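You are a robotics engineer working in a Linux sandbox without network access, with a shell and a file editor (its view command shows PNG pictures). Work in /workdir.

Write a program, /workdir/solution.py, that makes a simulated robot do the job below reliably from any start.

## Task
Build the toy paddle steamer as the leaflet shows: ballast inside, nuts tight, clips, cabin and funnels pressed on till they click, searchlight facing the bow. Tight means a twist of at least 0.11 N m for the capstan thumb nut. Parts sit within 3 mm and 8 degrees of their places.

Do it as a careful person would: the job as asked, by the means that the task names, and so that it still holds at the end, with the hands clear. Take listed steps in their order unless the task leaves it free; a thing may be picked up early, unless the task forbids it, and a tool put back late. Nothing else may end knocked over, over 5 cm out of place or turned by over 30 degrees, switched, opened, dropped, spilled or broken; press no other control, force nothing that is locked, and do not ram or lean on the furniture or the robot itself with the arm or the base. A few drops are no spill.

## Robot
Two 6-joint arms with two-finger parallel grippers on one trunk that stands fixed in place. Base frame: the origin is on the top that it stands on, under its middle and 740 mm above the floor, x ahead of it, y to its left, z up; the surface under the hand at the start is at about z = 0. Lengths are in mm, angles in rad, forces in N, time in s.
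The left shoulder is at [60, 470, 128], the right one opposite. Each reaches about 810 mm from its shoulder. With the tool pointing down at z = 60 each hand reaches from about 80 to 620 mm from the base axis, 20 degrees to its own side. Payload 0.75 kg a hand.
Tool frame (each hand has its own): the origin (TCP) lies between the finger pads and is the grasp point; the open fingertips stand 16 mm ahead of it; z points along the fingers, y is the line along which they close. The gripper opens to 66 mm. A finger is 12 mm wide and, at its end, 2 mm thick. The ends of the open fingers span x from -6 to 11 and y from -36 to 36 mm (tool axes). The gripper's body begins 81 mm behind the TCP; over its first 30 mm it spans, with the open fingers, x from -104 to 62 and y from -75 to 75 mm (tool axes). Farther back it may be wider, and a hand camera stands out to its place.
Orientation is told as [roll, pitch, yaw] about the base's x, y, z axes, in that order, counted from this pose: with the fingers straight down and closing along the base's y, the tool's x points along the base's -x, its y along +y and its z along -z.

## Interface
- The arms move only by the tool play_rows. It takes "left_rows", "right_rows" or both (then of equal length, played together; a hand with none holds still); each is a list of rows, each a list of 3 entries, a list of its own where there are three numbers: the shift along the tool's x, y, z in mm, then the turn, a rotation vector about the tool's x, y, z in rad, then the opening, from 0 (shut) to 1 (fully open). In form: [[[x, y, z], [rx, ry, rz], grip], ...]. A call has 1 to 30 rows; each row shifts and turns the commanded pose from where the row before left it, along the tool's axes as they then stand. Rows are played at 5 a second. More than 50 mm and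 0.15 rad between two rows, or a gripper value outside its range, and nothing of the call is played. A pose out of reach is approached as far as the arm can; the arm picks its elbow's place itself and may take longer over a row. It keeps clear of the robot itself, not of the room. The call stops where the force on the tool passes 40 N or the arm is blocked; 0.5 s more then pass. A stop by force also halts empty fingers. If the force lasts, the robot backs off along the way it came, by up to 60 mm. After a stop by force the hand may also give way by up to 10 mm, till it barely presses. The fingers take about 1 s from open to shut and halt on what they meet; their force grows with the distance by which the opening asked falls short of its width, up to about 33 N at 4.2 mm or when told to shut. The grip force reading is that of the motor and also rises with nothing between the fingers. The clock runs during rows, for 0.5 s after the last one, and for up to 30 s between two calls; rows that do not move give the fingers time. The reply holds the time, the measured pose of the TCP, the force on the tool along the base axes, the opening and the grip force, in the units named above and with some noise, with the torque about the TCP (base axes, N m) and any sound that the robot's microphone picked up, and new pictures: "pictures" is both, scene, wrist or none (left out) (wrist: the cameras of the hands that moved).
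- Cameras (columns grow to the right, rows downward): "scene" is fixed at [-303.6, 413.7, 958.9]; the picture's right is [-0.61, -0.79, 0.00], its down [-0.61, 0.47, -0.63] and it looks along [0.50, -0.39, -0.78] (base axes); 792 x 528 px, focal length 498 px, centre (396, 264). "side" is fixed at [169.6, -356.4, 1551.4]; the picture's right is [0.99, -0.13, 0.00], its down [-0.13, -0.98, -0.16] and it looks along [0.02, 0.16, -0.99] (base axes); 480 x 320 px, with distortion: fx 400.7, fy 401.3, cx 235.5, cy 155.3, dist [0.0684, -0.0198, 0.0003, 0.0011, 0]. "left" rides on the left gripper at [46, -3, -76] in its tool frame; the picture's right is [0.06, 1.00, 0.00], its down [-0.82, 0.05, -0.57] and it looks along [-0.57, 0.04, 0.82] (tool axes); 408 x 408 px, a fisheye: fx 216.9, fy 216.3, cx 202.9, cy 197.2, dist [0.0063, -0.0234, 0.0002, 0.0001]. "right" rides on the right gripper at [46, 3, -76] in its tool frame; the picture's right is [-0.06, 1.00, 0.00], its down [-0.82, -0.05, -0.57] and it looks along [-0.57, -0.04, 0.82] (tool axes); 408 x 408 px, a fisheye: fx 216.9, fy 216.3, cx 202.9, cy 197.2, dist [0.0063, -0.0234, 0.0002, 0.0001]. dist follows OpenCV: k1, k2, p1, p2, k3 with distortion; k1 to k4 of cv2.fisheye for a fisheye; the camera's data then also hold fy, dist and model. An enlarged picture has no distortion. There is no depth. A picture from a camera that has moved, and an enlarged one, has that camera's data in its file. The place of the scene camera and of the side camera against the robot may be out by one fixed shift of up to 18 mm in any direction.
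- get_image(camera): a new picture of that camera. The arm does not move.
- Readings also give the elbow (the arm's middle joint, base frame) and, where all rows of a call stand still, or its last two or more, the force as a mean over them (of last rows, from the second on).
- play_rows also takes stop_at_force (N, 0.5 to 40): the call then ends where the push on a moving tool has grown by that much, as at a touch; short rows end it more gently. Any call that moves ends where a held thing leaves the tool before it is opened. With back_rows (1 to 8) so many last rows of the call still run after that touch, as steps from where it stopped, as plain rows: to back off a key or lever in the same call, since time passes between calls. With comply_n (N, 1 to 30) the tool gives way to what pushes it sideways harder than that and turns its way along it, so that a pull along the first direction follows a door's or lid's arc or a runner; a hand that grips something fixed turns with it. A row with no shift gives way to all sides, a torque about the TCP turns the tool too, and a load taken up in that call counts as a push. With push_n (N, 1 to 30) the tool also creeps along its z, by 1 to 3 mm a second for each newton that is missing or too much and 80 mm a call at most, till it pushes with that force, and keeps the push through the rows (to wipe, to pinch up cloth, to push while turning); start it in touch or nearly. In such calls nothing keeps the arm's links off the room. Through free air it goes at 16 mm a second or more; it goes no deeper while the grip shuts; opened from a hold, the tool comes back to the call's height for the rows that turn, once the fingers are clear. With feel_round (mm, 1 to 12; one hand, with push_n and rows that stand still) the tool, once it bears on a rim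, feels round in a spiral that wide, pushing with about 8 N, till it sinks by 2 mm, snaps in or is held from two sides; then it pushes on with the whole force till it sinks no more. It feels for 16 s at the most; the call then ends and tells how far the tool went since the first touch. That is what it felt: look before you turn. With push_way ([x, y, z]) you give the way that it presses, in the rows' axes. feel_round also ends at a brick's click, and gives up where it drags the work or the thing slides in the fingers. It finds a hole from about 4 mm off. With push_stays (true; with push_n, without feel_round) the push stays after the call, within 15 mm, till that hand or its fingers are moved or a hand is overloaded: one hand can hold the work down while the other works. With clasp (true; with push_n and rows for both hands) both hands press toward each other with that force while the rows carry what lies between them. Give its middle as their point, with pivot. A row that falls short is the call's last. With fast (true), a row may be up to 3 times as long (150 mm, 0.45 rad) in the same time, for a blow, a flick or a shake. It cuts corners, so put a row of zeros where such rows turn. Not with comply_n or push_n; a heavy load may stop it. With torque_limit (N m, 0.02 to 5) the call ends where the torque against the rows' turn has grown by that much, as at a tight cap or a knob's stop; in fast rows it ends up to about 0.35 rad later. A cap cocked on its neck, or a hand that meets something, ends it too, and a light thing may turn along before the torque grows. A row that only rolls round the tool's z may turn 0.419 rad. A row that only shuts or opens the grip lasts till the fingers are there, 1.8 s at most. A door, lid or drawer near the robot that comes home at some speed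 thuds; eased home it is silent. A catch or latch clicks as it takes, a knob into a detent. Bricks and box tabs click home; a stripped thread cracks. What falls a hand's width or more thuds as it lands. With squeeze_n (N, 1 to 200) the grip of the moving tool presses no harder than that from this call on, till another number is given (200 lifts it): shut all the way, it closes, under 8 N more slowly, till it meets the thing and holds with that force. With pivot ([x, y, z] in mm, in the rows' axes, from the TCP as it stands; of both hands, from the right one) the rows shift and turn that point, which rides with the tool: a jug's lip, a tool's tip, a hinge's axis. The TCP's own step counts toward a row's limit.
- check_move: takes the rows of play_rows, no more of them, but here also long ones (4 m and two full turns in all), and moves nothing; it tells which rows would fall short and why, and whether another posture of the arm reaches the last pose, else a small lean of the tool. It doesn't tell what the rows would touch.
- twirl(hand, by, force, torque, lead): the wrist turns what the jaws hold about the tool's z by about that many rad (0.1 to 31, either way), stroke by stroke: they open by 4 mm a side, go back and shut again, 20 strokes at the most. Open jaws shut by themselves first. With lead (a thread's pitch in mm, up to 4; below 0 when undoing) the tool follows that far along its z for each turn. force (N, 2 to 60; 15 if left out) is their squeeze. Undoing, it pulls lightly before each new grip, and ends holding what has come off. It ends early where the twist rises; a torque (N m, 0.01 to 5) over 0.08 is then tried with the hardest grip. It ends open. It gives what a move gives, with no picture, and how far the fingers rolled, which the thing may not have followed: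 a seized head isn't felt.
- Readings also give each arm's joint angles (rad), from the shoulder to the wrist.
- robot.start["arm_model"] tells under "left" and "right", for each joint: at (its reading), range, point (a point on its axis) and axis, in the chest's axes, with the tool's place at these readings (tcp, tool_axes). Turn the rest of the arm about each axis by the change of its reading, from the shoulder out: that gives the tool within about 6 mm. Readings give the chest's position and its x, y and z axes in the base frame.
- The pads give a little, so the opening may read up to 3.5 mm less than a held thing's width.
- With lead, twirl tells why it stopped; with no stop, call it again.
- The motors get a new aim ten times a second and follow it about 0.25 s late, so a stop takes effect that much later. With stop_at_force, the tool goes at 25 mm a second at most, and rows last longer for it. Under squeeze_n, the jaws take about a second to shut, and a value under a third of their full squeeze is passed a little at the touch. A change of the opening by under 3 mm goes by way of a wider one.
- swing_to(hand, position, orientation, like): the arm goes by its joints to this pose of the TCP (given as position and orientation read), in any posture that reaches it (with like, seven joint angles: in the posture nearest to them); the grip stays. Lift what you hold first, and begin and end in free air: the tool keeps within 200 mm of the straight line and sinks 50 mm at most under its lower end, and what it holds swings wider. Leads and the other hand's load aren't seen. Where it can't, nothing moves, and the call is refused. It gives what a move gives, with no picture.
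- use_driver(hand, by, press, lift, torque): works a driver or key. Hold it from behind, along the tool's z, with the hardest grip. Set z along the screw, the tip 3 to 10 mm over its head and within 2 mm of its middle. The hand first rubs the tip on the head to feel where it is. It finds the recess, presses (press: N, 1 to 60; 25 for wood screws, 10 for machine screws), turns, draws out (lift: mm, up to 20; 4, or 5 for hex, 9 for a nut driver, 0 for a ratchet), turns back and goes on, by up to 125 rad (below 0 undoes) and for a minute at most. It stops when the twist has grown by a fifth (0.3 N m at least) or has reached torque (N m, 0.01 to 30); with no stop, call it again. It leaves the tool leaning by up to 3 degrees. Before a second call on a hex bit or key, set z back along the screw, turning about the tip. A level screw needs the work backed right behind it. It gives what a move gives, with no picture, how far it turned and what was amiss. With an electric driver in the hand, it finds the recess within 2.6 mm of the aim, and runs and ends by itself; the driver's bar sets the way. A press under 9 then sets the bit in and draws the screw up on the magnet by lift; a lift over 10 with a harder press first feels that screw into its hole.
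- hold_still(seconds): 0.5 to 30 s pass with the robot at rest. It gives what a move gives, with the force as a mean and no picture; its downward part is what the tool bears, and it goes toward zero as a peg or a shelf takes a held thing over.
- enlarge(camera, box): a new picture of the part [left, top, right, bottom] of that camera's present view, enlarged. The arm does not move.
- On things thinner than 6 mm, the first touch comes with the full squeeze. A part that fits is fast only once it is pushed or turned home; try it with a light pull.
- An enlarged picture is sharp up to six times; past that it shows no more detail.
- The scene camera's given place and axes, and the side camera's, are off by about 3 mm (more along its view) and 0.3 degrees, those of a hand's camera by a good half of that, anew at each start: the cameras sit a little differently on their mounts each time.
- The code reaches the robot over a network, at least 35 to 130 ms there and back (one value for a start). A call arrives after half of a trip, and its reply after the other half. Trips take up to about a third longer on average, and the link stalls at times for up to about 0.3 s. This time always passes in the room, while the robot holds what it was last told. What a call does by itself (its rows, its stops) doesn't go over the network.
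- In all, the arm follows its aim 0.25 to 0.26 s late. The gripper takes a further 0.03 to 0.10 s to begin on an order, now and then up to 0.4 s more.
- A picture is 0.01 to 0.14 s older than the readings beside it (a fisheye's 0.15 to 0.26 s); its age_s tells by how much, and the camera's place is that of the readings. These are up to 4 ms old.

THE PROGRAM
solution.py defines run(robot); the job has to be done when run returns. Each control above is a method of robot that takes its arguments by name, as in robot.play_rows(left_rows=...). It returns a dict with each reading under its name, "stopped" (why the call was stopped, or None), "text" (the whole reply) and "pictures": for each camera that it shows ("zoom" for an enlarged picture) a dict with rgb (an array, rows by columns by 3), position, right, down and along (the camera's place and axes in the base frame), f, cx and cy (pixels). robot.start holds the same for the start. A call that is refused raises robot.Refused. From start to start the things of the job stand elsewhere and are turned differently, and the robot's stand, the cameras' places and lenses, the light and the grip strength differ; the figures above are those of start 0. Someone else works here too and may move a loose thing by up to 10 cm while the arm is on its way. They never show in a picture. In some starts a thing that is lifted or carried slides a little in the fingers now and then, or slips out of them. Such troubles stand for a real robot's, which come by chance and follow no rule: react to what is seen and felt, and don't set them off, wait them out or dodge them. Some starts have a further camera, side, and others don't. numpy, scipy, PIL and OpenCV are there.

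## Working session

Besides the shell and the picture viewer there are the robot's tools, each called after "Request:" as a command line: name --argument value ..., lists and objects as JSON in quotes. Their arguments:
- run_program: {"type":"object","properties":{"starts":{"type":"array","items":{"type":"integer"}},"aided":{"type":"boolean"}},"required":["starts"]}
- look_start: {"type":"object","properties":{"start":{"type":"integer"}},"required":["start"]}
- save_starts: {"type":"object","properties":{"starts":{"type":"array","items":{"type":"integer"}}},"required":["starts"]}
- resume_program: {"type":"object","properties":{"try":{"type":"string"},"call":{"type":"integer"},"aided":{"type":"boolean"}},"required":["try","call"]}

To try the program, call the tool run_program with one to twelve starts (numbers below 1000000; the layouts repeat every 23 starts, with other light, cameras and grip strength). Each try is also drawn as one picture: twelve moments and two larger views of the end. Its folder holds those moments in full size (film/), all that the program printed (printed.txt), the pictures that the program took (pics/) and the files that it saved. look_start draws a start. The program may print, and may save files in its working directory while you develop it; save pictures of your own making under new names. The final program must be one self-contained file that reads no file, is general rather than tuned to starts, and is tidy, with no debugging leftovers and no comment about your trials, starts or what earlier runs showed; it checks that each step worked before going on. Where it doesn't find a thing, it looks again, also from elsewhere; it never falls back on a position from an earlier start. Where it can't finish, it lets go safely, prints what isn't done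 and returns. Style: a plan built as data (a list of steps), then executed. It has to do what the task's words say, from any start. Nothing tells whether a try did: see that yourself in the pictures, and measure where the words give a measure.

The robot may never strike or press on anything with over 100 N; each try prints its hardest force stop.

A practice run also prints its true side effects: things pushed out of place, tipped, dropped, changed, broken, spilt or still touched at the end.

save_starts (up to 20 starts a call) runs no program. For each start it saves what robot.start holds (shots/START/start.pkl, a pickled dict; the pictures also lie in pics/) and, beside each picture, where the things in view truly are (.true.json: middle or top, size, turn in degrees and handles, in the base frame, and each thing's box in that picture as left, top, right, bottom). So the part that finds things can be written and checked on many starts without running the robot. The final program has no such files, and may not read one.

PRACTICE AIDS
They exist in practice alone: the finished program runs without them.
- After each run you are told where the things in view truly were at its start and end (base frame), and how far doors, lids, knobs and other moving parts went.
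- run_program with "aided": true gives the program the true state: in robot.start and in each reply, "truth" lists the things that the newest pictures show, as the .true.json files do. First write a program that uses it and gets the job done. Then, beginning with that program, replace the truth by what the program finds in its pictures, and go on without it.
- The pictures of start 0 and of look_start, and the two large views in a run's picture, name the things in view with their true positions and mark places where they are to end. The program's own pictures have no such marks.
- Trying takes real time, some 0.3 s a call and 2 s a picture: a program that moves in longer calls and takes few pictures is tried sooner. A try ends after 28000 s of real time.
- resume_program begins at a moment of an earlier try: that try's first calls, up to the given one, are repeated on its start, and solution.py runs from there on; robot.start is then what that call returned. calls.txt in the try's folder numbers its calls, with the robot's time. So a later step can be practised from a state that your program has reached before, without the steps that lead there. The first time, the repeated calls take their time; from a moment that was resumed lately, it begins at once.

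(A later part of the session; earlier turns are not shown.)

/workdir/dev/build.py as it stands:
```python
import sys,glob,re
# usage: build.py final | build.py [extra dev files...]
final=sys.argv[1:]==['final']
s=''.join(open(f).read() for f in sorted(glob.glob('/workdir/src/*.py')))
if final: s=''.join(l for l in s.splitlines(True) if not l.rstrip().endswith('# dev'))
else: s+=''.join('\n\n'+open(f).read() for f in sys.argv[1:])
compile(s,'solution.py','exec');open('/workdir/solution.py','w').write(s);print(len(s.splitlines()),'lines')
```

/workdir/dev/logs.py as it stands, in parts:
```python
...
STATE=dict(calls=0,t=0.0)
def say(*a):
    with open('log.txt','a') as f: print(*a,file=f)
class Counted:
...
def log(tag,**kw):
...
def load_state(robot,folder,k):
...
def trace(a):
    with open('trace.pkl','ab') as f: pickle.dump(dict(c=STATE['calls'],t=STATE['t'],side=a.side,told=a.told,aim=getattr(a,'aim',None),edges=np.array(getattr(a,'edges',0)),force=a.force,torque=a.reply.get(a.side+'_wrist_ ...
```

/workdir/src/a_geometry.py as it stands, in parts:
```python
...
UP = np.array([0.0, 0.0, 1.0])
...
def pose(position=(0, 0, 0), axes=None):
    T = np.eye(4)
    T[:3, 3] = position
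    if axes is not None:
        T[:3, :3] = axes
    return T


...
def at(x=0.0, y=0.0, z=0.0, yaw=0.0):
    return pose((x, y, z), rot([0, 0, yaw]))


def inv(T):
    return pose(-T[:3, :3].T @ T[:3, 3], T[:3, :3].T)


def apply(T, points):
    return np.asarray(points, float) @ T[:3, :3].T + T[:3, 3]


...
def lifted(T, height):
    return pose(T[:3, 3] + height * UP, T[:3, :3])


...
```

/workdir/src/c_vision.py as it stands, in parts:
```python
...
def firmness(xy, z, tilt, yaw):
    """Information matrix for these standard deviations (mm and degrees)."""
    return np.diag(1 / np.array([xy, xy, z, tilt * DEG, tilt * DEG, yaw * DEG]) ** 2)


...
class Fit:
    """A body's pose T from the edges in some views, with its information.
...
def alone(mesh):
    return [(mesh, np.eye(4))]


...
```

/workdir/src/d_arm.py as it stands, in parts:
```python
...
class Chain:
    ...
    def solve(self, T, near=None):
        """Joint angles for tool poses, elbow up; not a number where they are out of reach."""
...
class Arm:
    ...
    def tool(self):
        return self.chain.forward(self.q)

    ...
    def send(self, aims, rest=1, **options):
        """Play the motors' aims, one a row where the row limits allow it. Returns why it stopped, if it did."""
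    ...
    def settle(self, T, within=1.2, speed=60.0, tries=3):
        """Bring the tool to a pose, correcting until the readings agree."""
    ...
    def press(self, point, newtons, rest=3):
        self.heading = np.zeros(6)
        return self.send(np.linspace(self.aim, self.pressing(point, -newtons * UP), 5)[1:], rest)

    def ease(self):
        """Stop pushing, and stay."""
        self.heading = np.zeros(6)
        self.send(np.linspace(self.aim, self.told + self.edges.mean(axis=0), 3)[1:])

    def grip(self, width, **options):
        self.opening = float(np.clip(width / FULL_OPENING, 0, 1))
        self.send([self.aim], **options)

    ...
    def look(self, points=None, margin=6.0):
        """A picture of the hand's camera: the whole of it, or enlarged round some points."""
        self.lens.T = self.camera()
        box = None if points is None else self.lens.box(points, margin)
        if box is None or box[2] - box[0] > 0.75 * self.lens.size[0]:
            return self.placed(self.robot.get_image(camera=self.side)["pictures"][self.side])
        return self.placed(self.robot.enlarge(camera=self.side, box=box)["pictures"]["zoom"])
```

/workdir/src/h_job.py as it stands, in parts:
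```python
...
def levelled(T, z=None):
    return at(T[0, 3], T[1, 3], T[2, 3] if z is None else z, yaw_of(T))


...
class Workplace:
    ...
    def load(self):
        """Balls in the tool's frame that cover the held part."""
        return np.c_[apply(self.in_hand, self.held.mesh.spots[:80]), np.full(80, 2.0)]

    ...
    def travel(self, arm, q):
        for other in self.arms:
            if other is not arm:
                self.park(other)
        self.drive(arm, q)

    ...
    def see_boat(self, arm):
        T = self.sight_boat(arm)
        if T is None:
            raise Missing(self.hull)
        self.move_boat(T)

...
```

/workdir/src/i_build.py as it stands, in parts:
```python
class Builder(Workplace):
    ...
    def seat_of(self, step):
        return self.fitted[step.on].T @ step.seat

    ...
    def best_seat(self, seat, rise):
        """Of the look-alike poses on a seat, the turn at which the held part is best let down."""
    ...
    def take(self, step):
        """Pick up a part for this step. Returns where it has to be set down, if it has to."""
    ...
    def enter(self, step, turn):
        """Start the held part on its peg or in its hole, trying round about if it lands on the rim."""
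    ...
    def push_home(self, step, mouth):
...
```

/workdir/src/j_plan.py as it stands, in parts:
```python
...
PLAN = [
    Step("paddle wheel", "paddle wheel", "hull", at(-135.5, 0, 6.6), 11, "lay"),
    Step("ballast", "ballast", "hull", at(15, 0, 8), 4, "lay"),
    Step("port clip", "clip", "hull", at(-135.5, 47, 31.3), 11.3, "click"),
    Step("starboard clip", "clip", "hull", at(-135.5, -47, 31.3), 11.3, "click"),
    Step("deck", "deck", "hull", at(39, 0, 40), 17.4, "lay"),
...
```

```bash
cd /workdir; cat src/c_vision.py src/g_survey.py
```

```text
# ---------------------------------------------------------------- pictures and model fitting

TABLE = np.stack(np.meshgrid(np.arange(0.0, 730, 5), np.arange(-700.0, 701, 5), [0.0], indexing="ij"), axis=-1)[:, :, 0]
PAINTS = {   # ranges of View.colours, counted from the table's wood
    "wood": [(-0.5, 0.3), (-0.04, 0.07), (-0.12, 0.06)],
    "tan": [(-0.3, 0.45), (-0.09, 0.05), (-0.22, 0.06)],
    "grey": [(-0.6, 0.15), (-0.19, -0.09), (0.17, 0.33)],
    "white": [(-0.45, 1.0), (-0.18, -0.05), (0.12, 0.32)],
    "steel": [(-0.9, 0.7), (-0.19, 0.0), (0.06, 0.32)],
    "lens": [(-0.5, 1.0), (-0.2, 0.0), (-0.15, 0.32)],
    "glass": [(-0.5, 0.6), (-0.5, -0.18), (0.25, 0.6)],
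    "black": [(-4.0, -0.42), (-0.22, 0.03), (-0.02, 0.4)],
    "any": [(-4.0, 0.3), (-0.5, 0.2), (-0.4, 0.7)],
    "blue": [(-2.0, 0.4), (-1.0, -0.2), (0.36, 1.2)],
    "red": [(-2.0, 0.2), (0.28, 2.0), (-0.15, 0.4)],
    "orange": [(-0.8, 0.4), (0.18, 0.7), (-1.2, -0.14)],
    "brown": [(-1.3, -0.3), (0.07, 0.4), (-0.4, 0.06)],
    "yellow": [(-1.2, 0.4), (-0.1, 0.16), (-2.5, -0.3)],
    "green": [(-2.0, 0.1), (-1.5, -0.25), (-0.6, 0.05)],
}


class View:
    """A picture, its lens, and the camera's pose T."""

    def __init__(self, picture, wood=None):
        self.rgb, self.wood = np.asarray(picture["rgb"])[..., :3], wood
        axes = np.array([picture["right"], picture["down"], picture["along"]], float).T
        self.T = pose(picture["position"], Rotation.from_matrix(axes).as_matrix())
        self.focal = np.array([picture["f"], picture.get("fy", picture["f"])])
        self.centre = np.array([picture["cx"], picture["cy"]]) - 0.5
        self.model = picture.get("model")
        self.dist = picture.get("dist")
        self.size = np.array(self.rgb.shape[1::-1])
        self.cache = {}

    def lens(self, X):
        """Pixels of points given in the camera's frame."""
        if self.model == "fisheye":
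            r = np.hypot(X[..., 0], X[..., 1]) + 1e-9
            angle = np.minimum(np.arctan2(r, X[..., 2]), 1.5)
            bent = angle * (1 + sum(k * angle ** (2 * i + 2) for i, k in enumerate(self.dist)))
            flat = X[..., :2] * (bent / r)[..., None]
        else:
            flat = X[..., :2] / np.maximum(X[..., 2:], 1e-3)
            if self.model:
                r2 = np.minimum(np.sum(flat ** 2, axis=-1, keepdims=True), 1.0)
                flat = flat * (1 + self.dist[0] * r2 + self.dist[1] * r2 ** 2)
        return flat * self.focal + self.centre

    def project(self, points):
        return self.lens(apply(inv(self.T), points))

    def rays(self, pixels):
        pixels = np.asarray(pixels, float)
        flat = (pixels - self.centre) / self.focal
        for _ in range(6):
            if self.model == "fisheye":
                angle = norm(flat)[..., None]
                X = np.concatenate([unit(flat) * np.sin(angle), np.cos(angle)], axis=-1)
            else:
                X = np.concatenate([flat, np.ones_like(flat[..., :1])], axis=-1)
            flat = flat + (pixels - self.lens(X)) / self.focal
        return unit(X) @ self.T[:3, :3].T

    def on_level(self, pixels, z):
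        rays = self.rays(pixels)
        return self.T[:3, 3] + rays * ((z - self.T[2, 3]) / np.minimum(rays[..., 2:], -1e-3))

    def shows(self, pixels, margin=3):
        inside = np.all((pixels >= margin) & (pixels <= self.size - 1 - margin), axis=-1)
        return inside & (norm((pixels - self.centre) / self.focal) < 1.0) if self.model == "fisheye" else inside

    def scale(self, point):
        """Pixels per mm at a point."""
        X = apply(inv(self.T), point)
        return self.focal[0] / max(norm(X) if self.model == "fisheye" else X[2], 1.0)

    def box(self, points, margin):
        """The part of this picture to enlarge so as to see some points, with a margin in mm."""
        pixels = self.project(points)
        low, high = pixels.min(axis=0), pixels.max(axis=0)
        share = np.max((high - low + 2 * margin * self.scale(np.mean(points, axis=0))) / self.size)
        half = np.clip(share, 1 / 6, 1) * self.size / 2
        middle = np.clip((low + high) / 2, half, self.size - half)
        return [int(round(v)) for v in np.r_[middle - half, middle + half]]

    def crop(self, point, radius):
        """The part of this view within a radius (mm) of a point."""
        middle, half = self.project(point), 1.15 * radius * self.scale(point) + 4
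        low = np.clip(middle - half, 0, self.size - 16).astype(int)
        high = np.clip(middle + half, low + 16, self.size).astype(int)
        part = copy.copy(self)
        part.rgb, part.centre, part.size, part.cache = self.rgb[low[1]:high[1], low[0]:high[0]], self.centre - low, high - low, {}
        return part

    def shrunk(self, factor):
        if factor < 1.2:
            return self
        small = copy.copy(self)
        small.size, small.cache = np.maximum(np.round(self.size / factor).astype(int), 8), {}
        small.rgb = cv2.resize(self.rgb, tuple(small.size.tolist()), interpolation=cv2.INTER_AREA)
        ratio = small.size / self.size
        small.focal, small.centre = self.focal * ratio, (self.centre + 0.5) * ratio - 0.5
        return small

    def mixed(self, name, floor, mixture):
        if name not in self.cache:
            logs = np.log(cv2.GaussianBlur(self.rgb.astype(np.float32), (0, 0), 0.7) + floor)
            self.cache[name] = logs @ np.array(mixture, np.float32)
        return self.cache[name]

    @property
    def tones(self):
        """Log brightness and two colour contrasts for edges; colour weighs more, since shadows have none."""
        return self.mixed("tones", 25, [[0.33, 1.2, -0.6], [0.34, -1.2, -0.6], [0.33, 0, 1.2]])

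    @property
    def colours(self):
        """Log brightness, log red over green, log blue over green."""
        return self.mixed("colours", 4, [[0.33, 1, 0], [0.34, -1, -1], [0.33, 0, 1]])

    def paint(self, name):
        """How well each pixel fits a paint, or either of two, from 0 to 1."""
        if " or " in name:
            return np.maximum(*map(self.paint, name.split(" or ")))
        if name not in self.cache:
            low, high = np.float32(np.transpose(PAINTS[name]) + self.wood)
            off = np.maximum(np.maximum(low - self.colours, self.colours - high), 0)
            self.cache[name] = np.exp(-(off ** 2) @ np.float32([50, 500, 250]))
        return self.cache[name]

    def balance(self):
        """Take the table's wood, the warmest of what is bright there, as the colour reference of this camera."""
        small = self.shrunk(self.size[0] / 400)
        points = TABLE.reshape(-1, 3)[::7]
        pixels = small.project(points[norm(points - self.T[:3, 3]) < 2 * self.T[2, 3]])
        colours = sample(small.colours, pixels[small.shows(pixels)])
        colours = colours[colours[:, 0] > np.percentile(colours[:, 0], 90) - 0.55]
        warmth = colours[:, 1] - colours[:, 2]
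        self.wood = np.median(colours[warmth > np.percentile(warmth, 92) - 0.12], axis=0)
        return self.wood


def sample(image, pixels):
    count = pixels.size // 2
    rows = np.resize(pixels.astype(np.float32), (count // 256 + 1, 256, 2))
    values = cv2.remap(image, rows[..., 0], rows[..., 1], cv2.INTER_LINEAR, borderMode=cv2.BORDER_REPLICATE)
    return values.reshape((-1,) + image.shape[2:])[:count].reshape(pixels.shape[:-1] + image.shape[2:])


class Outline:
    """Points on the edges of posed bodies that a view can see, with their pixels and normals."""

    def __init__(self, view, bodies, screens=(), count=350):
        eye = view.T[:3, 3]
        start, run, piece, dent, rounding = [], [], [], [], []
        for mesh, T in bodies:
            sight = apply(inv(T), eye) - mesh.start
            left, right = np.sum(sight * mesh.left, axis=1) > 0, np.sum(sight * mesh.right, axis=1) > 0
            drawn = np.flatnonzero((left != right) | (mesh.sharp & left))
            start.append(apply(T, mesh.start[drawn]))
            run.append(mesh.run[drawn] @ T[:3, :3].T)
            piece.append(drawn)
            core = mesh.core[drawn]
            flank = unit(np.cross(sight[drawn], mesh.run[drawn]))
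            flank *= -np.sign(np.sum(flank * core, axis=1))[:, None]
            dent.append((core + np.where((left != right)[drawn, None], flank, -unit(core))) @ T[:3, :3].T)
            rounding.append(np.full((len(drawn), 1), mesh.rounding))
        start, run, piece, dent, rounding = (np.concatenate(v) for v in (start, run, piece, dent, rounding))
        a, b = view.project(start), view.project(start + run)
        length = norm(b - a) * (view.shows(a, -20) & view.shows(b, -20))
        total = np.r_[0, np.cumsum(length)]
        self.spacing = max(total[-1] / count, 2.0)
        marks = np.arange(self.spacing / 2, total[-1], self.spacing)
        i = np.searchsorted(total, marks) - 1
        part = (marks - total[i]) / length[i]
        points = start[i] + run[i] * part[:, None]
        rounded = points + dent[i] * rounding[i]
        pixels = view.project(rounded)
        seen = view.shows(pixels)
        for mesh, T in list(screens) + list(bodies):
            back = inv(T)
            seen[seen] = ~mesh.hides(apply(back, eye), apply(back, points[seen]))
        self.points, self.pixels = rounded[seen], pixels[seen]
        self.piece, self.part, self.dent = piece[i][seen], part[seen], dent[i][seen]
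        self.along = unit(b - a)[i][seen]
        self.normals = self.along[:, ::-1] * [1, -1]

    def sides(self):
        """Which of eight ways each point faces, away from the middle."""
        outward = self.normals * np.sign(np.sum(self.normals * (self.pixels - self.pixels.mean(axis=0)), axis=1))[:, None]
        return np.round(np.arctan2(outward[:, 1], outward[:, 0]) * 4 / PI).astype(int) % 8

    def contrasts(self, view, reach):
        """Offsets along each normal, and strengths, of the picture's strongest edges there."""
        steps = np.arange(-reach - 2, reach + 3)
        line = self.pixels[:, None] + self.normals[:, None] * steps[None, :, None]
        tones = sum(sample(view.tones, line + self.along[:, None] * k) for k in (-1.5, 0, 1.5)) / 3
        slope = norm(tones[:, 2:] - tones[:, :-2])
        before, here, after = slope[:, :-2], slope[:, 1:-1], slope[:, 2:]
        peak = here * ((here >= before) & (here > after))
        offset = steps[2:-2] + 0.5 * (before - after) / np.minimum(before - 2 * here + after, -1e-6)
        best = np.argsort(-peak, axis=1)[:, :4]
        return np.take_along_axis(offset, best, 1), np.take_along_axis(peak, best, 1)


def edge_weight(strength):
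    return strength ** 2 / (strength ** 2 + 0.07 ** 2)


def pull(offsets, strengths, moved, blur):
    """Softly match each outline point to its edges: where it is drawn to, and how firmly."""
    like = edge_weight(strengths) * np.sqrt(strengths / (strengths.max(axis=1, keepdims=True) + 1e-9))
    like = like * np.exp(-0.5 * np.minimum(((offsets - moved[:, None]) / blur) ** 2, 60))
    total = like.sum(axis=1)
    return np.sum(like * offsets, axis=1) / (total + 1e-12), total / (total + 0.25)


def motion_rows(view, outline, origin):
    """How far each outline point moves along its normal per step of its body about the origin."""
    grad = np.stack([np.sum((view.project(outline.points + 0.01 * e) - outline.pixels) * outline.normals, axis=1)
                     for e in np.eye(3)], axis=1) / 0.01
    return np.c_[grad, np.cross(outline.points - origin, grad)]


def firmness(xy, z, tilt, yaw):
    """Information matrix for these standard deviations (mm and degrees)."""
    return np.diag(1 / np.array([xy, xy, z, tilt * DEG, tilt * DEG, yaw * DEG]) ** 2)


def firmness_in(frame, origin, spreads):
    """Information about a body's origin, from standard deviations (mm and degrees) in another frame."""
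    A = np.kron(np.eye(2), frame[:3, :3].T)
    A[:3, 3:] = frame[:3, :3].T @ np.cross(np.eye(3), frame[:3, 3] - origin).T
    A /= (np.array(spreads) * [1, 1, 1, DEG, DEG, DEG])[:, None]
    return A.T @ A


class Fit:
    """A body's pose T from the edges in some views, with its information.

    support is the share of the outline that the pictures bear out; all_round weighs each of its sides alike.
    """

    def __init__(self, views, bodies, T, belief, prior=None, screens=(), reach=(3.0, 1.5, 0.8), count=350):
        prior = T if prior is None else prior
        self.support, self.all_round, self.seen, self.information = 0.0, 0.0, 0, np.zeros((6, 6))
        for width in reach:
            parts, sides = [], []
            for view in views:
                outline = Outline(view, [(mesh, T @ local) for mesh, local in bodies], screens, count)
                if len(outline.points) >= 8:
                    scale = view.scale(outline.points[np.argmin(norm(outline.points - view.T[:3, 3]))])
                    pixels = int(np.clip(np.ceil(width * scale), 3, 30))
                    parts.append((motion_rows(view, outline, T[:3, 3]), *outline.contrasts(view, pixels), pixels,
                                  np.hypot(0.35, 0.15 * scale), min(outline.spacing / 12, 1.0)))
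                    sides.append(outline.sides())
            if not parts:
                break
            step, away = np.zeros(6), gap(T, prior)
            for share in (0.5, 0.4, 0.3, 0.25, 0.2, 0.2):
                H, g, matches = np.zeros((6, 6)), np.zeros(6), []
                for J, offsets, strengths, pixels, noise, worth in parts:
                    aim, weight = pull(offsets, strengths, J @ step, max(share * pixels, 2 * noise))
                    matches.append(weight)
                    weight = weight * worth / noise ** 2
                    H += J.T @ (J * weight[:, None])
                    g += J.T @ (weight * aim)
                step = np.linalg.solve(H + belief, g + belief @ away)
            T = nudged(T, step)
            matches = np.concatenate(matches)
            self.support, self.seen, self.information = float(matches.mean() / 0.8), len(matches), H
            sides = np.concatenate(sides)
            shares = [matches[sides == side] for side in range(8)]
            self.all_round = float(np.mean([share.mean() for share in shares if len(share) > 0.02 * len(sides)]) / 0.8)
        self.T = T


def alone(mesh):
    return [(mesh, np.eye(4))]


def edge_maps(view):
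    """Edge strength in eight directions."""
    if "edges" not in view.cache:
        gx, gy = (cv2.Sobel(view.tones, cv2.CV_32F, *order) / 4 for order in ((1, 0), (0, 1)))
        xx, xy, yy = (np.sum(a * b, axis=2) for a, b in ((gx, gx), (gx, gy), (gy, gy)))
        view.cache["edges"] = maps = []
        for c, s in np.float32(circle(1, 16)[:8]):
            facing = np.maximum(c * c * xx + 2 * c * s * xy + s * s * yy, 0)
            maps.append(cv2.GaussianBlur(edge_weight(np.sqrt(facing)) * (facing / (xx + yy + 1e-9)) ** 3, (0, 0), 0.7))
    return view.cache["edges"]


def facing_spots(view, mesh, T, count):
    """Points on a body's faces that are turned to the camera, with their paints."""
    sight = unit(apply(inv(T), view.T[:3, 3]) - mesh.spots)
    chosen = np.flatnonzero(np.sum(sight * mesh.spot_normals, axis=1) > np.linspace(0, 7, len(sight)) % 1)[:count]
    return apply(T, mesh.spots[chosen]), mesh.spot_paint[chosen]


def in_sight(view, points, screens):
    seen = view.shows(view.project(points), 1)
    for mesh, T in screens:
        back = inv(T)
        seen[seen] = ~mesh.hides(apply(back, view.T[:3, 3]), apply(back, points[seen]))
    return seen


def paint_match(view, mesh, T, screens=()):
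    """How well the picture shows the body's paints, and which share of the body is in sight."""
    points, paints = facing_spots(view, mesh, T, 80)
    seen = in_sight(view, points, screens)
    if not seen.any():
        return 0.0, 0.0
    pixels, paints = view.project(points[seen]), paints[seen]
    total = sum(sample(view.paint(name), pixels[paints == name]).sum() for name in set(paints))
    return float(total / len(pixels)), float(seen.mean())


def spill(view, mesh, T, paint):
    """How much of the picture just outside the body has this paint too."""
    pixels = view.project(apply(T, mesh.points))
    ways = circle(1, 32)
    halo = pixels[np.argmax(pixels @ ways.T, axis=0)] + ways * 3 * view.scale(T[:3, 3])
    return float(sample(view.paint(paint), (halo + np.roll(halo, 1, axis=0)) / 2).mean())


def slide(view, mesh, poses, radius, peaks=1, rivals=1):
    """Slide poses level by up to radius (mm). For each peak of edge and paint match, the best (score, pose)."""
    middle, grain = apply(poses[0], mesh.middle), max(mesh.radius / 25, 0.8)
    view = view.crop(middle, radius + mesh.radius).shrunk(grain * view.scale(middle))
    r = int(min(radius * view.scale(middle), 100)) + 1
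    maps = dict(enumerate(edge_maps(view)), **{name: view.paint(name) for name in set(mesh.spot_paint)})
    maps = {key: np.pad(image, 2 * r) for key, image in maps.items()}

    def mean_shifted(keys, pixels):
        inside = view.shows(pixels, -r)
        cells = np.round(pixels[inside]).astype(int) + r
        return sum((maps[key][v:v + 2 * r + 1, u:u + 2 * r + 1] for key, (u, v) in zip(keys[inside], cells)),
                   np.zeros((2 * r + 1, 2 * r + 1), np.float32)) / max(len(cells), 0.6 * len(pixels), 8)

    wide = copy.copy(view)
    wide.centre, wide.size = view.centre + r, view.size + 2 * r
    scores = []
    for T in poses:
        outline = Outline(wide, [(mesh, T)], count=120)
        bins = np.round(np.arctan2(outline.normals[:, 1], outline.normals[:, 0]) * 8 / PI).astype(int) % 8
        points, paints = facing_spots(view, mesh, T, 40)
        scores.append(mean_shifted(bins, outline.pixels - r) * (0.2 + 0.8 * mean_shifted(paints, view.project(points))))
    scores, found = np.array(scores), []
    near = int(0.5 * mesh.radius * view.scale(middle)) + 1
    for _ in range(peaks):
        v, u = np.unravel_index(np.argmax(scores.max(axis=0)), scores.shape[1:])
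        low = np.maximum([v - near, u - near], 0)
        patch, rank = scores[:, low[0]:v + near + 1, low[1]:u + near + 1], []
        best = patch.max(axis=(1, 2))
        tops = np.flatnonzero((best >= np.roll(best, 1)) & (best >= np.roll(best, -1)))
        for k in tops[np.argsort(-best[tops])][:rivals]:
            moved = (low + np.unravel_index(np.argmax(patch[k]), patch[k].shape))[::-1] - r
            centre = apply(poses[k], mesh.middle)
            shift = view.on_level(view.project(centre) + moved, centre[2]) - centre
            rank.append((float(best[k]), pose(poses[k][:3, 3] + shift, poses[k][:3, :3])))
        found.append(rank)
        patch[:] = 0
    return found


# ---------------------------------------------------------------- survey and calibration

class Calibration:
    """The arms' joint offsets and the hull's pose that best explain what the hands' cameras saw of the hull."""

    def __init__(self, arms, hull):
        self.arms, self.hull, self.guess = arms, hull, hull.T
        self.sightings, self.unknowns = [], np.zeros(6 * len(arms) + 3)
        self.mounts = {arm: firmness(1.5, 1.5, 0.15, 0.15) for arm in arms}

    def fit_mount(self, arm, view):
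        """Where the camera sits on the hand, from the open fingertips in its picture."""
        tips = [(mesh, inv(arm.mount) @ at(y=side * FULL_OPENING / 2)) for mesh, side in zip(FINGERTIPS, (1, -1))]
        view = copy.copy(view)
        view.T = arm.mount
        fit = Fit([view], tips, arm.mount, self.mounts[arm], reach=(4, 3, 2, 1, 0.7))
        if fit.support > 0.8:
            arm.mount = arm.mount @ inv(fit.T) @ arm.mount
            self.mounts[arm] = self.mounts[arm] + fit.information * 0.2

    def add(self, arm, view):
        self.fit_mount(arm, view)
        view.T = arm.camera(view.told + arm.offsets)
        for spread in (0, 4, 8):
            turns = [view.T @ pose(axes=rot([x, y, 0])) @ inv(view.T) for x, y in circle(spread * DEG, 1 + 2 * spread)]
            fit = max((Fit([view], alone(self.hull.mesh), turn @ self.hull.T, firmness(40, 20, 6, 10), screens=view.fingers,
                           reach=(14, 10, 7, 5, 3, 2, 1.5), count=250) for turn in turns), key=lambda fit: fit.support)
            if fit.support > 0.8:
                break
        if fit.support < 0.7 or fit.seen < 100:
            return False
        lever = np.linalg.inv(np.eye(6) + np.pad(np.cross(np.eye(3), view.T[:3, 3] - fit.T[:3, 3]), ((0, 3), (3, 0))))
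        spread = 3 * lever @ np.linalg.inv(fit.information + firmness(40, 20, 6, 10)) @ lever.T
        spread += np.linalg.inv(firmness(0.5, 0.5, 0.15, 0.15))
        self.sightings.append((arm, view.told, inv(fit.T) @ view.T, np.linalg.inv(np.linalg.cholesky(spread))))
        self.solve()
        return True

    def misses(self, unknowns):
        hull = nudged(self.guess, np.r_[unknowns[-3:-1], 0, 0, 0, unknowns[-1]])
        offsets = dict(zip(self.arms, unknowns[:-3].reshape(-1, 6)))
        misses = [weigh @ gap(hull @ camera, arm.camera(told + offsets[arm])) for arm, told, camera, weigh in self.sightings]
        misses = [miss / (1 + np.mean(miss ** 2) / 9) ** 0.25 for miss in misses]
        return np.concatenate(misses + [unknowns / np.r_[np.tile(OFFSET_SPREAD, len(self.arms)), 12, 12, 0.5 * DEG]])

    def solve(self):
        self.unknowns = least_squares(self.misses, self.unknowns, x_scale="jac").x
        self.hull.T = nudged(self.guess, np.r_[self.unknowns[-3:-1], 0, 0, 0, self.unknowns[-1]])
        for arm, offsets in zip(self.arms, self.unknowns[:-3].reshape(-1, 6)):
            arm.offsets = offsets
```

```bash
cd /workdir; cat > dev/tr.py <<'E'
import pickle,sys,numpy as np
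np.set_printoptions(precision=2,suppress=True,linewidth=220)
def traces(folder):
    out=[]
    with open(f'/workdir/runs/{folder}/trace.pkl','rb') as f:
        while True:
            try: out.append(pickle.load(f))
            except (EOFError,pickle.UnpicklingError): return out
if __name__=='__main__':
    a,b=int(sys.argv[2]),int(sys.argv[3])
    for e in traces(sys.argv[1]):
        if a<=e['c']<=b and e['aim'] is not None:
            print(e['c'],f"t{e['t']:.0f}",e['side'][0],'tool',e['tool'][:3,3].round(1),'lag',((e['aim']-e['told'])*1000).round(0).astype(int),'mid',(e['edges'].mean(0)*1000).round(0).astype(int),'half',(np.diff(e['edges'],axis=0)[0]*500).round(0).astype(int),'F',e['force'].round(0).astype(int),'M',e['torque'],'w',e['width'],e['grasp'])
E
python3 dev/tr.py 015_start5 295 315; grep -n "twirl" -A3 runs/014_start5/log.txt | cut -c1-400 | head -40; ls runs/015_start5; cat runs/015_start5/printed.txt | tail -20
```

```text
296 t480 l tool [317.   44.8  89.2] lag [ -7 -15   2 -18  -5   6] mid [ -7 -15   0 -18  -1   7] half [ 2 19  3  2  1  2] F [-4  6 -2] M [-0.18, -0.15, 0.01] w 22.6 26.7
297 t482 l tool [316.9  45.1  76.9] lag [ -8  15  -1 -17   3   5] mid [ -7 -15   0 -18  -1   7] half [ 2 19  3  2  1  2] F [ 0 -1  9] M [0.22, 0.06, -0.01] w 22.6 26.9
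299 t484 l tool [316.9  45.2  76.9] lag [ -7   6   8 -17   2   7] mid [ -7 -15   0 -18  -1   7] half [ 2 19  3  2  1  2] F [  5 -10  11] M [0.29, 0.04, 0.03] w 22.6 27.1
301 t486 l tool [316.9  45.2  76.9] lag [ -7   6   8 -17   2   7] mid [ -7 -15   0 -18  -1   7] half [ 2 19  3  2  1  2] F [  5 -10  11] M [0.21, 0.1, 0.03] w 22.5 11.5
302 t487 l tool [316.7  45.3  76.7] lag [ -7   6   7 -16   2  10] mid [ -7 -15   0 -18  -1   7] half [ 2 19  3  2  1  2] F [ 2 -5  8] M [0.12, -0.03, 0.04] w 22.5 11.6
303 t489 l tool [316.6  45.4  76.6] lag [ -7   5   8 -15   0  12] mid [ -7 -15   0 -18  -1   7] half [ 2 19  3  2  1  2] F [ 1 -3  6] M [-0.02, -0.14, 0.05] w 22.5 11.4
304 t490 l tool [316.4  45.4  76.5] lag [ -8   5   8 -13   0   6] mid [ -7 -15   0 -18  -1   7] half [ 2 19  3  2  1  2] F [ 1 -3  7] M [-0.02, -0.05, 0.06] w 22.5 12.4
305 t492 l tool [316.1  45.6  76.1] lag [ -8   5   6 -12   1   9] mid [ -7 -15   0 -18  -1   7] half [ 2 19  3  2  1  2] F [-2  2  3] M [-0.13, -0.13, 0.05] w 22.5 11.5
306 t493 l tool [316.1  45.8  75.9] lag [ -8   4   7 -12  -1   6] mid [ -7 -15   0 -18  -1   7] half [ 2 19  3  2  1  2] F [-1 -1  6] M [-0.19, -0.13, 0.04] w 22.5 11.8
307 t495 l tool [316.1  45.9  75.6] lag [ -8   4   6 -12  -1  11] mid [ -7 -15   0 -18  -1   7] half [ 2 19  3  2  1  2] F [ 3 -6 11] M [0.26, 0.09, 0.04] w 22.5 11.4
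308 t496 l tool [316.4  46.2  75.7] lag [ -9   5   5 -12   1   6] mid [ -7 -15   0 -18  -1   7] half [ 2 19  3  2  1  2] F [ 3 -6 11] M [0.24, 0.06, 0.06] w 22.5 11.8
310 t498 l tool [316.4  46.3  75.9] lag [ -7 -14   0 -17  -1   6] mid [ -7 -15   0 -18  -1   7] half [ 2 19  3  2  1  2] F [ 0  0 -2] M [-0.03, -0.17, 0.04] w 22.5 12.1
311 t499 l tool [316.6  46.4  76. ] lag [ -9 -14   0 -14  -2   3] mid [ -7 -15   0 -18  -1   7] half [ 2 19  3  2  1  2] F [-1  1 -1] M [-0.12, -0.15, 0.01] w 32.9 0.1
312 t500 l tool [316.9  46.9  76.2] lag [   -9   -15     2   -17    -5 -5753] mid [ -7 -15   0 -18  -1   7] half [ 2 19  3  2  1  2] F [ 2 -5  0] M [0.15, 0.12, 0.02] w 32.9 0.0
314 t502 l tool [316.5  46.9  76.1] lag [ 7 -6  5 -3  0 -6] mid [0 0 0 0 0 0] half [ 1 16  6  1  2  2] F [0 1 0] M [0.15, 0.19, -0.01] w 22.8 8.4
315 t504 l tool [316.5  46.7  75.8] lag [ 3 17 12 -5 -1  1] mid [0 0 0 0 0 0] half [ 1 16  6  1  2  2] F [-1  4  7] M [-0.09, -0.02, 0.02] w 22.8 8.7
147:   STOPPED twirl the arm has no room for the strokes [('left_position', [317.4, 44.6, 87.9]), ('left_force', [1.5, -3.0, 0.3]), ('left_joint angles', [1.028, 0.548, 0.0, 1.243, -0.002, 1.365, -2.8])]
148:#135 t541 c305 twirl text=time_s: 540.7
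149-left_position: [317.4,44.6,87.9]
150-left_orientation: [-0.007,-0.012,2.456]
151-left_force: [1.5,-3.0,0.3]
--
191:#156 t679 c353 twirl text=time_s: 679.0
192-left_position: [300.7,460.5,282.3]
193-left_orientation: [-0.022,-0.038,-0.023]
194-left_force: [0.9,-0.1,0.1]
--
214:   STOPPED twirl the grip shut on nothing [('right_position', [317.6, -108.2, 70.2]), ('right_force', [1.7, 3.7, 2.1]), ('right_joint angles', [0.934, 0.394, 0.0, 1.562, 0.044, 1.206, 2.958])]
215:#157 t722 c355 twirl text=time_s: 722.1
216-left_position: [300.6,460.5,282.5]
217-left_orientation: [-0.022,-0.038,-0.023]
218-left_force: [0.2,-0.2,0.4]
calls.txt
film
film.png
log.pkl
log.txt
pics
printed.txt
solution.py
trace.pkl
cpu 3 mem 167
```

```bash
cd /workdir; python3 - <<'E'
import json,glob
d=json.load(open(glob.glob('shots/5/pics/*scene*.true.json')[0]))
for t in (d if isinstance(d,list) else d.get('things',d)): print({k:v for k,v in t.items() if k not in('box',)})
E
```

```text
{'name': 'toy boat hull', 'centre': [325.0, -25.0, 29.0], 'size': [340.0, 110.0, 58.0], 'yaw': -90.0, 'tilt': 0, 'foot_top_z': [0.0, 58.0]}
{'name': 'ballast weight', 'centre': [337.0, 271.0, 12.0], 'size': [80.0, 30.0, 16.0], 'yaw': -88.0, 'tilt': 0, 'foot_top_z': [4.0, 20.0]}
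{'name': 'paddle wheel', 'centre': [48.0, 215.0, 29.0], 'size': [58.0, 108.0, 58.0], 'yaw': -88.0, 'tilt': 0, 'foot_top_z': [0.0, 58.0]}
{'name': 'boat deck', 'centre': [425.0, 330.0, 15.0], 'size': [254.0, 104.0, 22.0], 'yaw': -88.0, 'tilt': 0, 'foot_top_z': [4.0, 26.0]}
{'name': 'life ring', 'centre': [250.0, -267.0, 15.0], 'size': [28.0, 28.0, 8.0], 'yaw': -90.0, 'tilt': 0, 'foot_top_z': [11.0, 19.0]}
{'name': 'life ring', 'centre': [250.0, -331.0, 15.0], 'size': [28.0, 28.0, 8.0], 'yaw': -90.0, 'tilt': 0, 'foot_top_z': [11.0, 19.0]}
{'name': 'wheelhouse', 'centre': [466.0, -120.0, 14.0], 'size': [36.0, 36.0, 28.0], 'yaw': -164.0, 'tilt': 0, 'foot_top_z': [0.0, 28.0]}
{'name': 'wheelhouse roof', 'centre': [626.0, -360.0, 11.0], 'size': [44.0, 44.0, 21.0], 'yaw': 108.0, 'tilt': 0, 'foot_top_z': [0.0, 21.0]}
{'name': 'searchlight', 'centre': [288.0, -435.0, 20.0], 'size': [21.0, 21.0, 31.0], 'yaw': 83.0, 'tilt': 0, 'foot_top_z': [4.0, 35.0]}
{'name': 'funnel crown', 'centre': [361.0, -528.0, 7.0], 'size': [25.0, 25.0, 13.0], 'yaw': -90.0, 'tilt': 0, 'foot_top_z': [0.0, 13.0]}
{'name': 'funnel crown', 'centre': [462.0, -63.0, 7.0], 'size': [25.0, 25.0, 13.0], 'yaw': -66.0, 'tilt': 0, 'foot_top_z': [0.0, 13.0]}
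{'name': 'mast', 'centre': [390.0, -459.0, 56.0], 'size': [12.0, 12.0, 104.0], 'yaw': -90.0, 'tilt': 0, 'foot_top_z': [4.0, 108.0]}
{'name': 'lookout basket', 'centre': [638.0, -267.0, 7.0], 'size': [26.0, 26.0, 14.0], 'yaw': -85.0, 'tilt': 0, 'foot_top_z': [0.0, 14.0]}
{'name': 'pennant', 'centre': [268.0, -544.0, 9.0], 'size': [36.0, 12.0, 18.0], 'yaw': -163.0, 'tilt': 0, 'foot_top_z': [0.0, 18.0]}
{'name': 'bearing clip', 'centre': [430.0, 81.0, 8.0], 'size': [28.0, 16.0, 16.0], 'yaw': -21.0, 'tilt': 0, 'foot_top_z': [0.0, 16.0]}
{'name': 'bearing clip', 'centre': [189.0, 50.0, 8.0], 'size': [28.0, 16.0, 16.0], 'yaw': 112.0, 'tilt': 0, 'foot_top_z': [0.0, 16.0]}
```

```bash
cd /workdir; cat > dev/run16.py <<'E'
@guarded
def run(robot):
    job=load_state(Counted(robot),'/workdir/runs/014_start5',7);step=PLAN[7]
    job.take(step);arm=job.holder;thing=job.held
    turn=job.best_seat(job.seat_of(step),step.depth+25)
    job.travel(arm,arm.chain.solve(lifted(job.seat_of(step)@turn,step.depth+25)@inv(job.in_hand)));job.see_boat(arm)
    mouth=job.enter(step,turn);job.push_home(step,mouth)
    def truth():
        r=job.robot.enlarge(camera=arm.side,box=[100,60,308,268])
        return [(t['name'][-8:],t['centre'],t['foot_top_z'],t['yaw'],t['tilt']) for t in r['truth'] if 'capstan' in t['name'] or 'hull' in t['name']]
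    def note(tag): say(tag,f"c{STATE['calls']} q6={arm.told[5]:.3f} lag={(arm.aim[5]-arm.told[5])*1000:.0f}",arm.tool[:3,3].round(1),'F',arm.force.round(),'M',arm.reply[arm.side+'_wrist_torque'],'w',arm.width,arm.reply[arm.side+'_grasp_force'],arm.heard)
    note('start');say(truth())
    squeeze=6;arm.grip(0,squeeze_n=squeeze);high=0
    for stroke in range(8):
        while arm.aim[5]<2.4:
            arm.send([arm.aim+[0,0,0,0,0,.4]],rest=2);note('roll')
            if abs(arm.reply[arm.side+'_wrist_torque'][2])>.09:
                high+=1;say(truth())
                if high%3==0:
                    squeeze+=4;say('squeeze',squeeze);arm.grip(0,squeeze_n=squeeze)
                    if squeeze>34: return
        say(truth())
        arm.ease();arm.grip(33);arm.send(np.linspace(arm.aim,np.r_[arm.aim[:5],-2.7],42)[1:],rest=2);note('back')
        thing.T=at(*arm.tool[:2,3],arm.tool[2,3]-20+9.7)
        view=arm.look(apply(thing.T,thing.mesh.points),10)
        fit=Fit([view],alone(thing.mesh),thing.T,firmness(3,1.5,1,10),screens=view.fingers,reach=(4,2.5,1.5,.8,.5))
        log('nut',view=view,name='nut',T=fit.T,at=fit.T[:3,3],support=fit.support)
        arm.settle(pose(levelled(fit.T)[:3,3]+10.3*UP,arm.tool[:3,:3]),within=1.0);note('settled')
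        arm.grip(0);note('grip');arm.press(arm.tool[:3,3],1.0);note('press')
E
python3 dev/build.py dev/logs.py dev/run16.py
```

```text
2060 lines
```

Request:
resume_program --try "014_start5" --call 277 --aided true

```text
start 5: the program ran to its end; ended at 814 s after 210 calls; force stops 0; side effects: none; picture: runs/016_start5/film.png
truly, at the start (base frame, mm): toy boat hull middle [325.0, -25.0, 29.0], turned -90.0 degrees; ballast weight middle [337.0, 271.0, 12.0], turned -88.0 degrees; paddle wheel middle [48.0, 215.0, 29.0], turned -88.0 degrees; boat deck middle [425.0, 330.0, 15.0], turned -88.0 degrees; life ring middle [250.0, -267.0, 15.0], turned -90.0 degrees; life ring middle [250.0, -331.0, 15.0], turned -90.0 degrees; wheelhouse middle [466.0, -120.0, 14.0], turned -164.0 degrees; wheelhouse roof middle [626.0, -360.0, 11.0], turned 108.0 degrees; searchlight middle [288.0, -435.0, 20.0], turned 83.0 degrees; funnel crown middle [361.0, -528.0, 7.0], turned -90.0 degrees; funnel crown middle [462.0, -63.0, 7.0], turned -66.0 degrees; mast middle [390.0, -459.0, 56.0], turned -90.0 degrees; lookout basket middle [638.0, -267.0, 7.0], turned -85.0 degrees; pennant middle [268.0, -544.0, 9.0], turned -163.0 degrees; bearing clip middle [430.0, 81.0, 8.0], turned -21.0 degrees; bearing clip middle [189.0, 50.0, 8.0], turned 112.0 degrees
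truly, at the end (base frame, mm): toy boat hull middle [318.0, 17.0, 29.0], turned -90.0 degrees; paddle wheel middle [318.0, 152.0, 36.0], turned -90.0 degrees; boat deck middle [318.0, -23.0, 51.0], turned -90.0 degrees; life ring middle [353.0, 87.0, 48.0], turned -48.0 degrees; life ring middle [284.0, 87.0, 48.0], turned -12.0 degrees; wheelhouse middle [466.0, -120.0, 14.0], turned -164.0 degrees; wheelhouse roof middle [626.0, -360.0, 11.0], turned 108.0 degrees; searchlight middle [288.0, -435.0, 20.0], turned 83.0 degrees; funnel crown middle [361.0, -528.0, 7.0], turned -90.0 degrees; funnel crown middle [462.0, -63.0, 7.0], turned -66.0 degrees; mast middle [390.0, -459.0, 56.0], turned -90.0 degrees; lookout basket middle [638.0, -267.0, 7.0], turned -85.0 degrees; pennant middle [268.0, -544.0, 9.0], turned -163.0 degrees; bearing clip middle [365.0, 152.0, 40.0], turned 89.0 degrees; bearing clip middle [271.0, 152.0, 40.0], turned -90.0 degrees; capstan thumb nut middle [234.0, 132.0, 14.0], turned 23.0 degrees
cpu 3 mem 167
```

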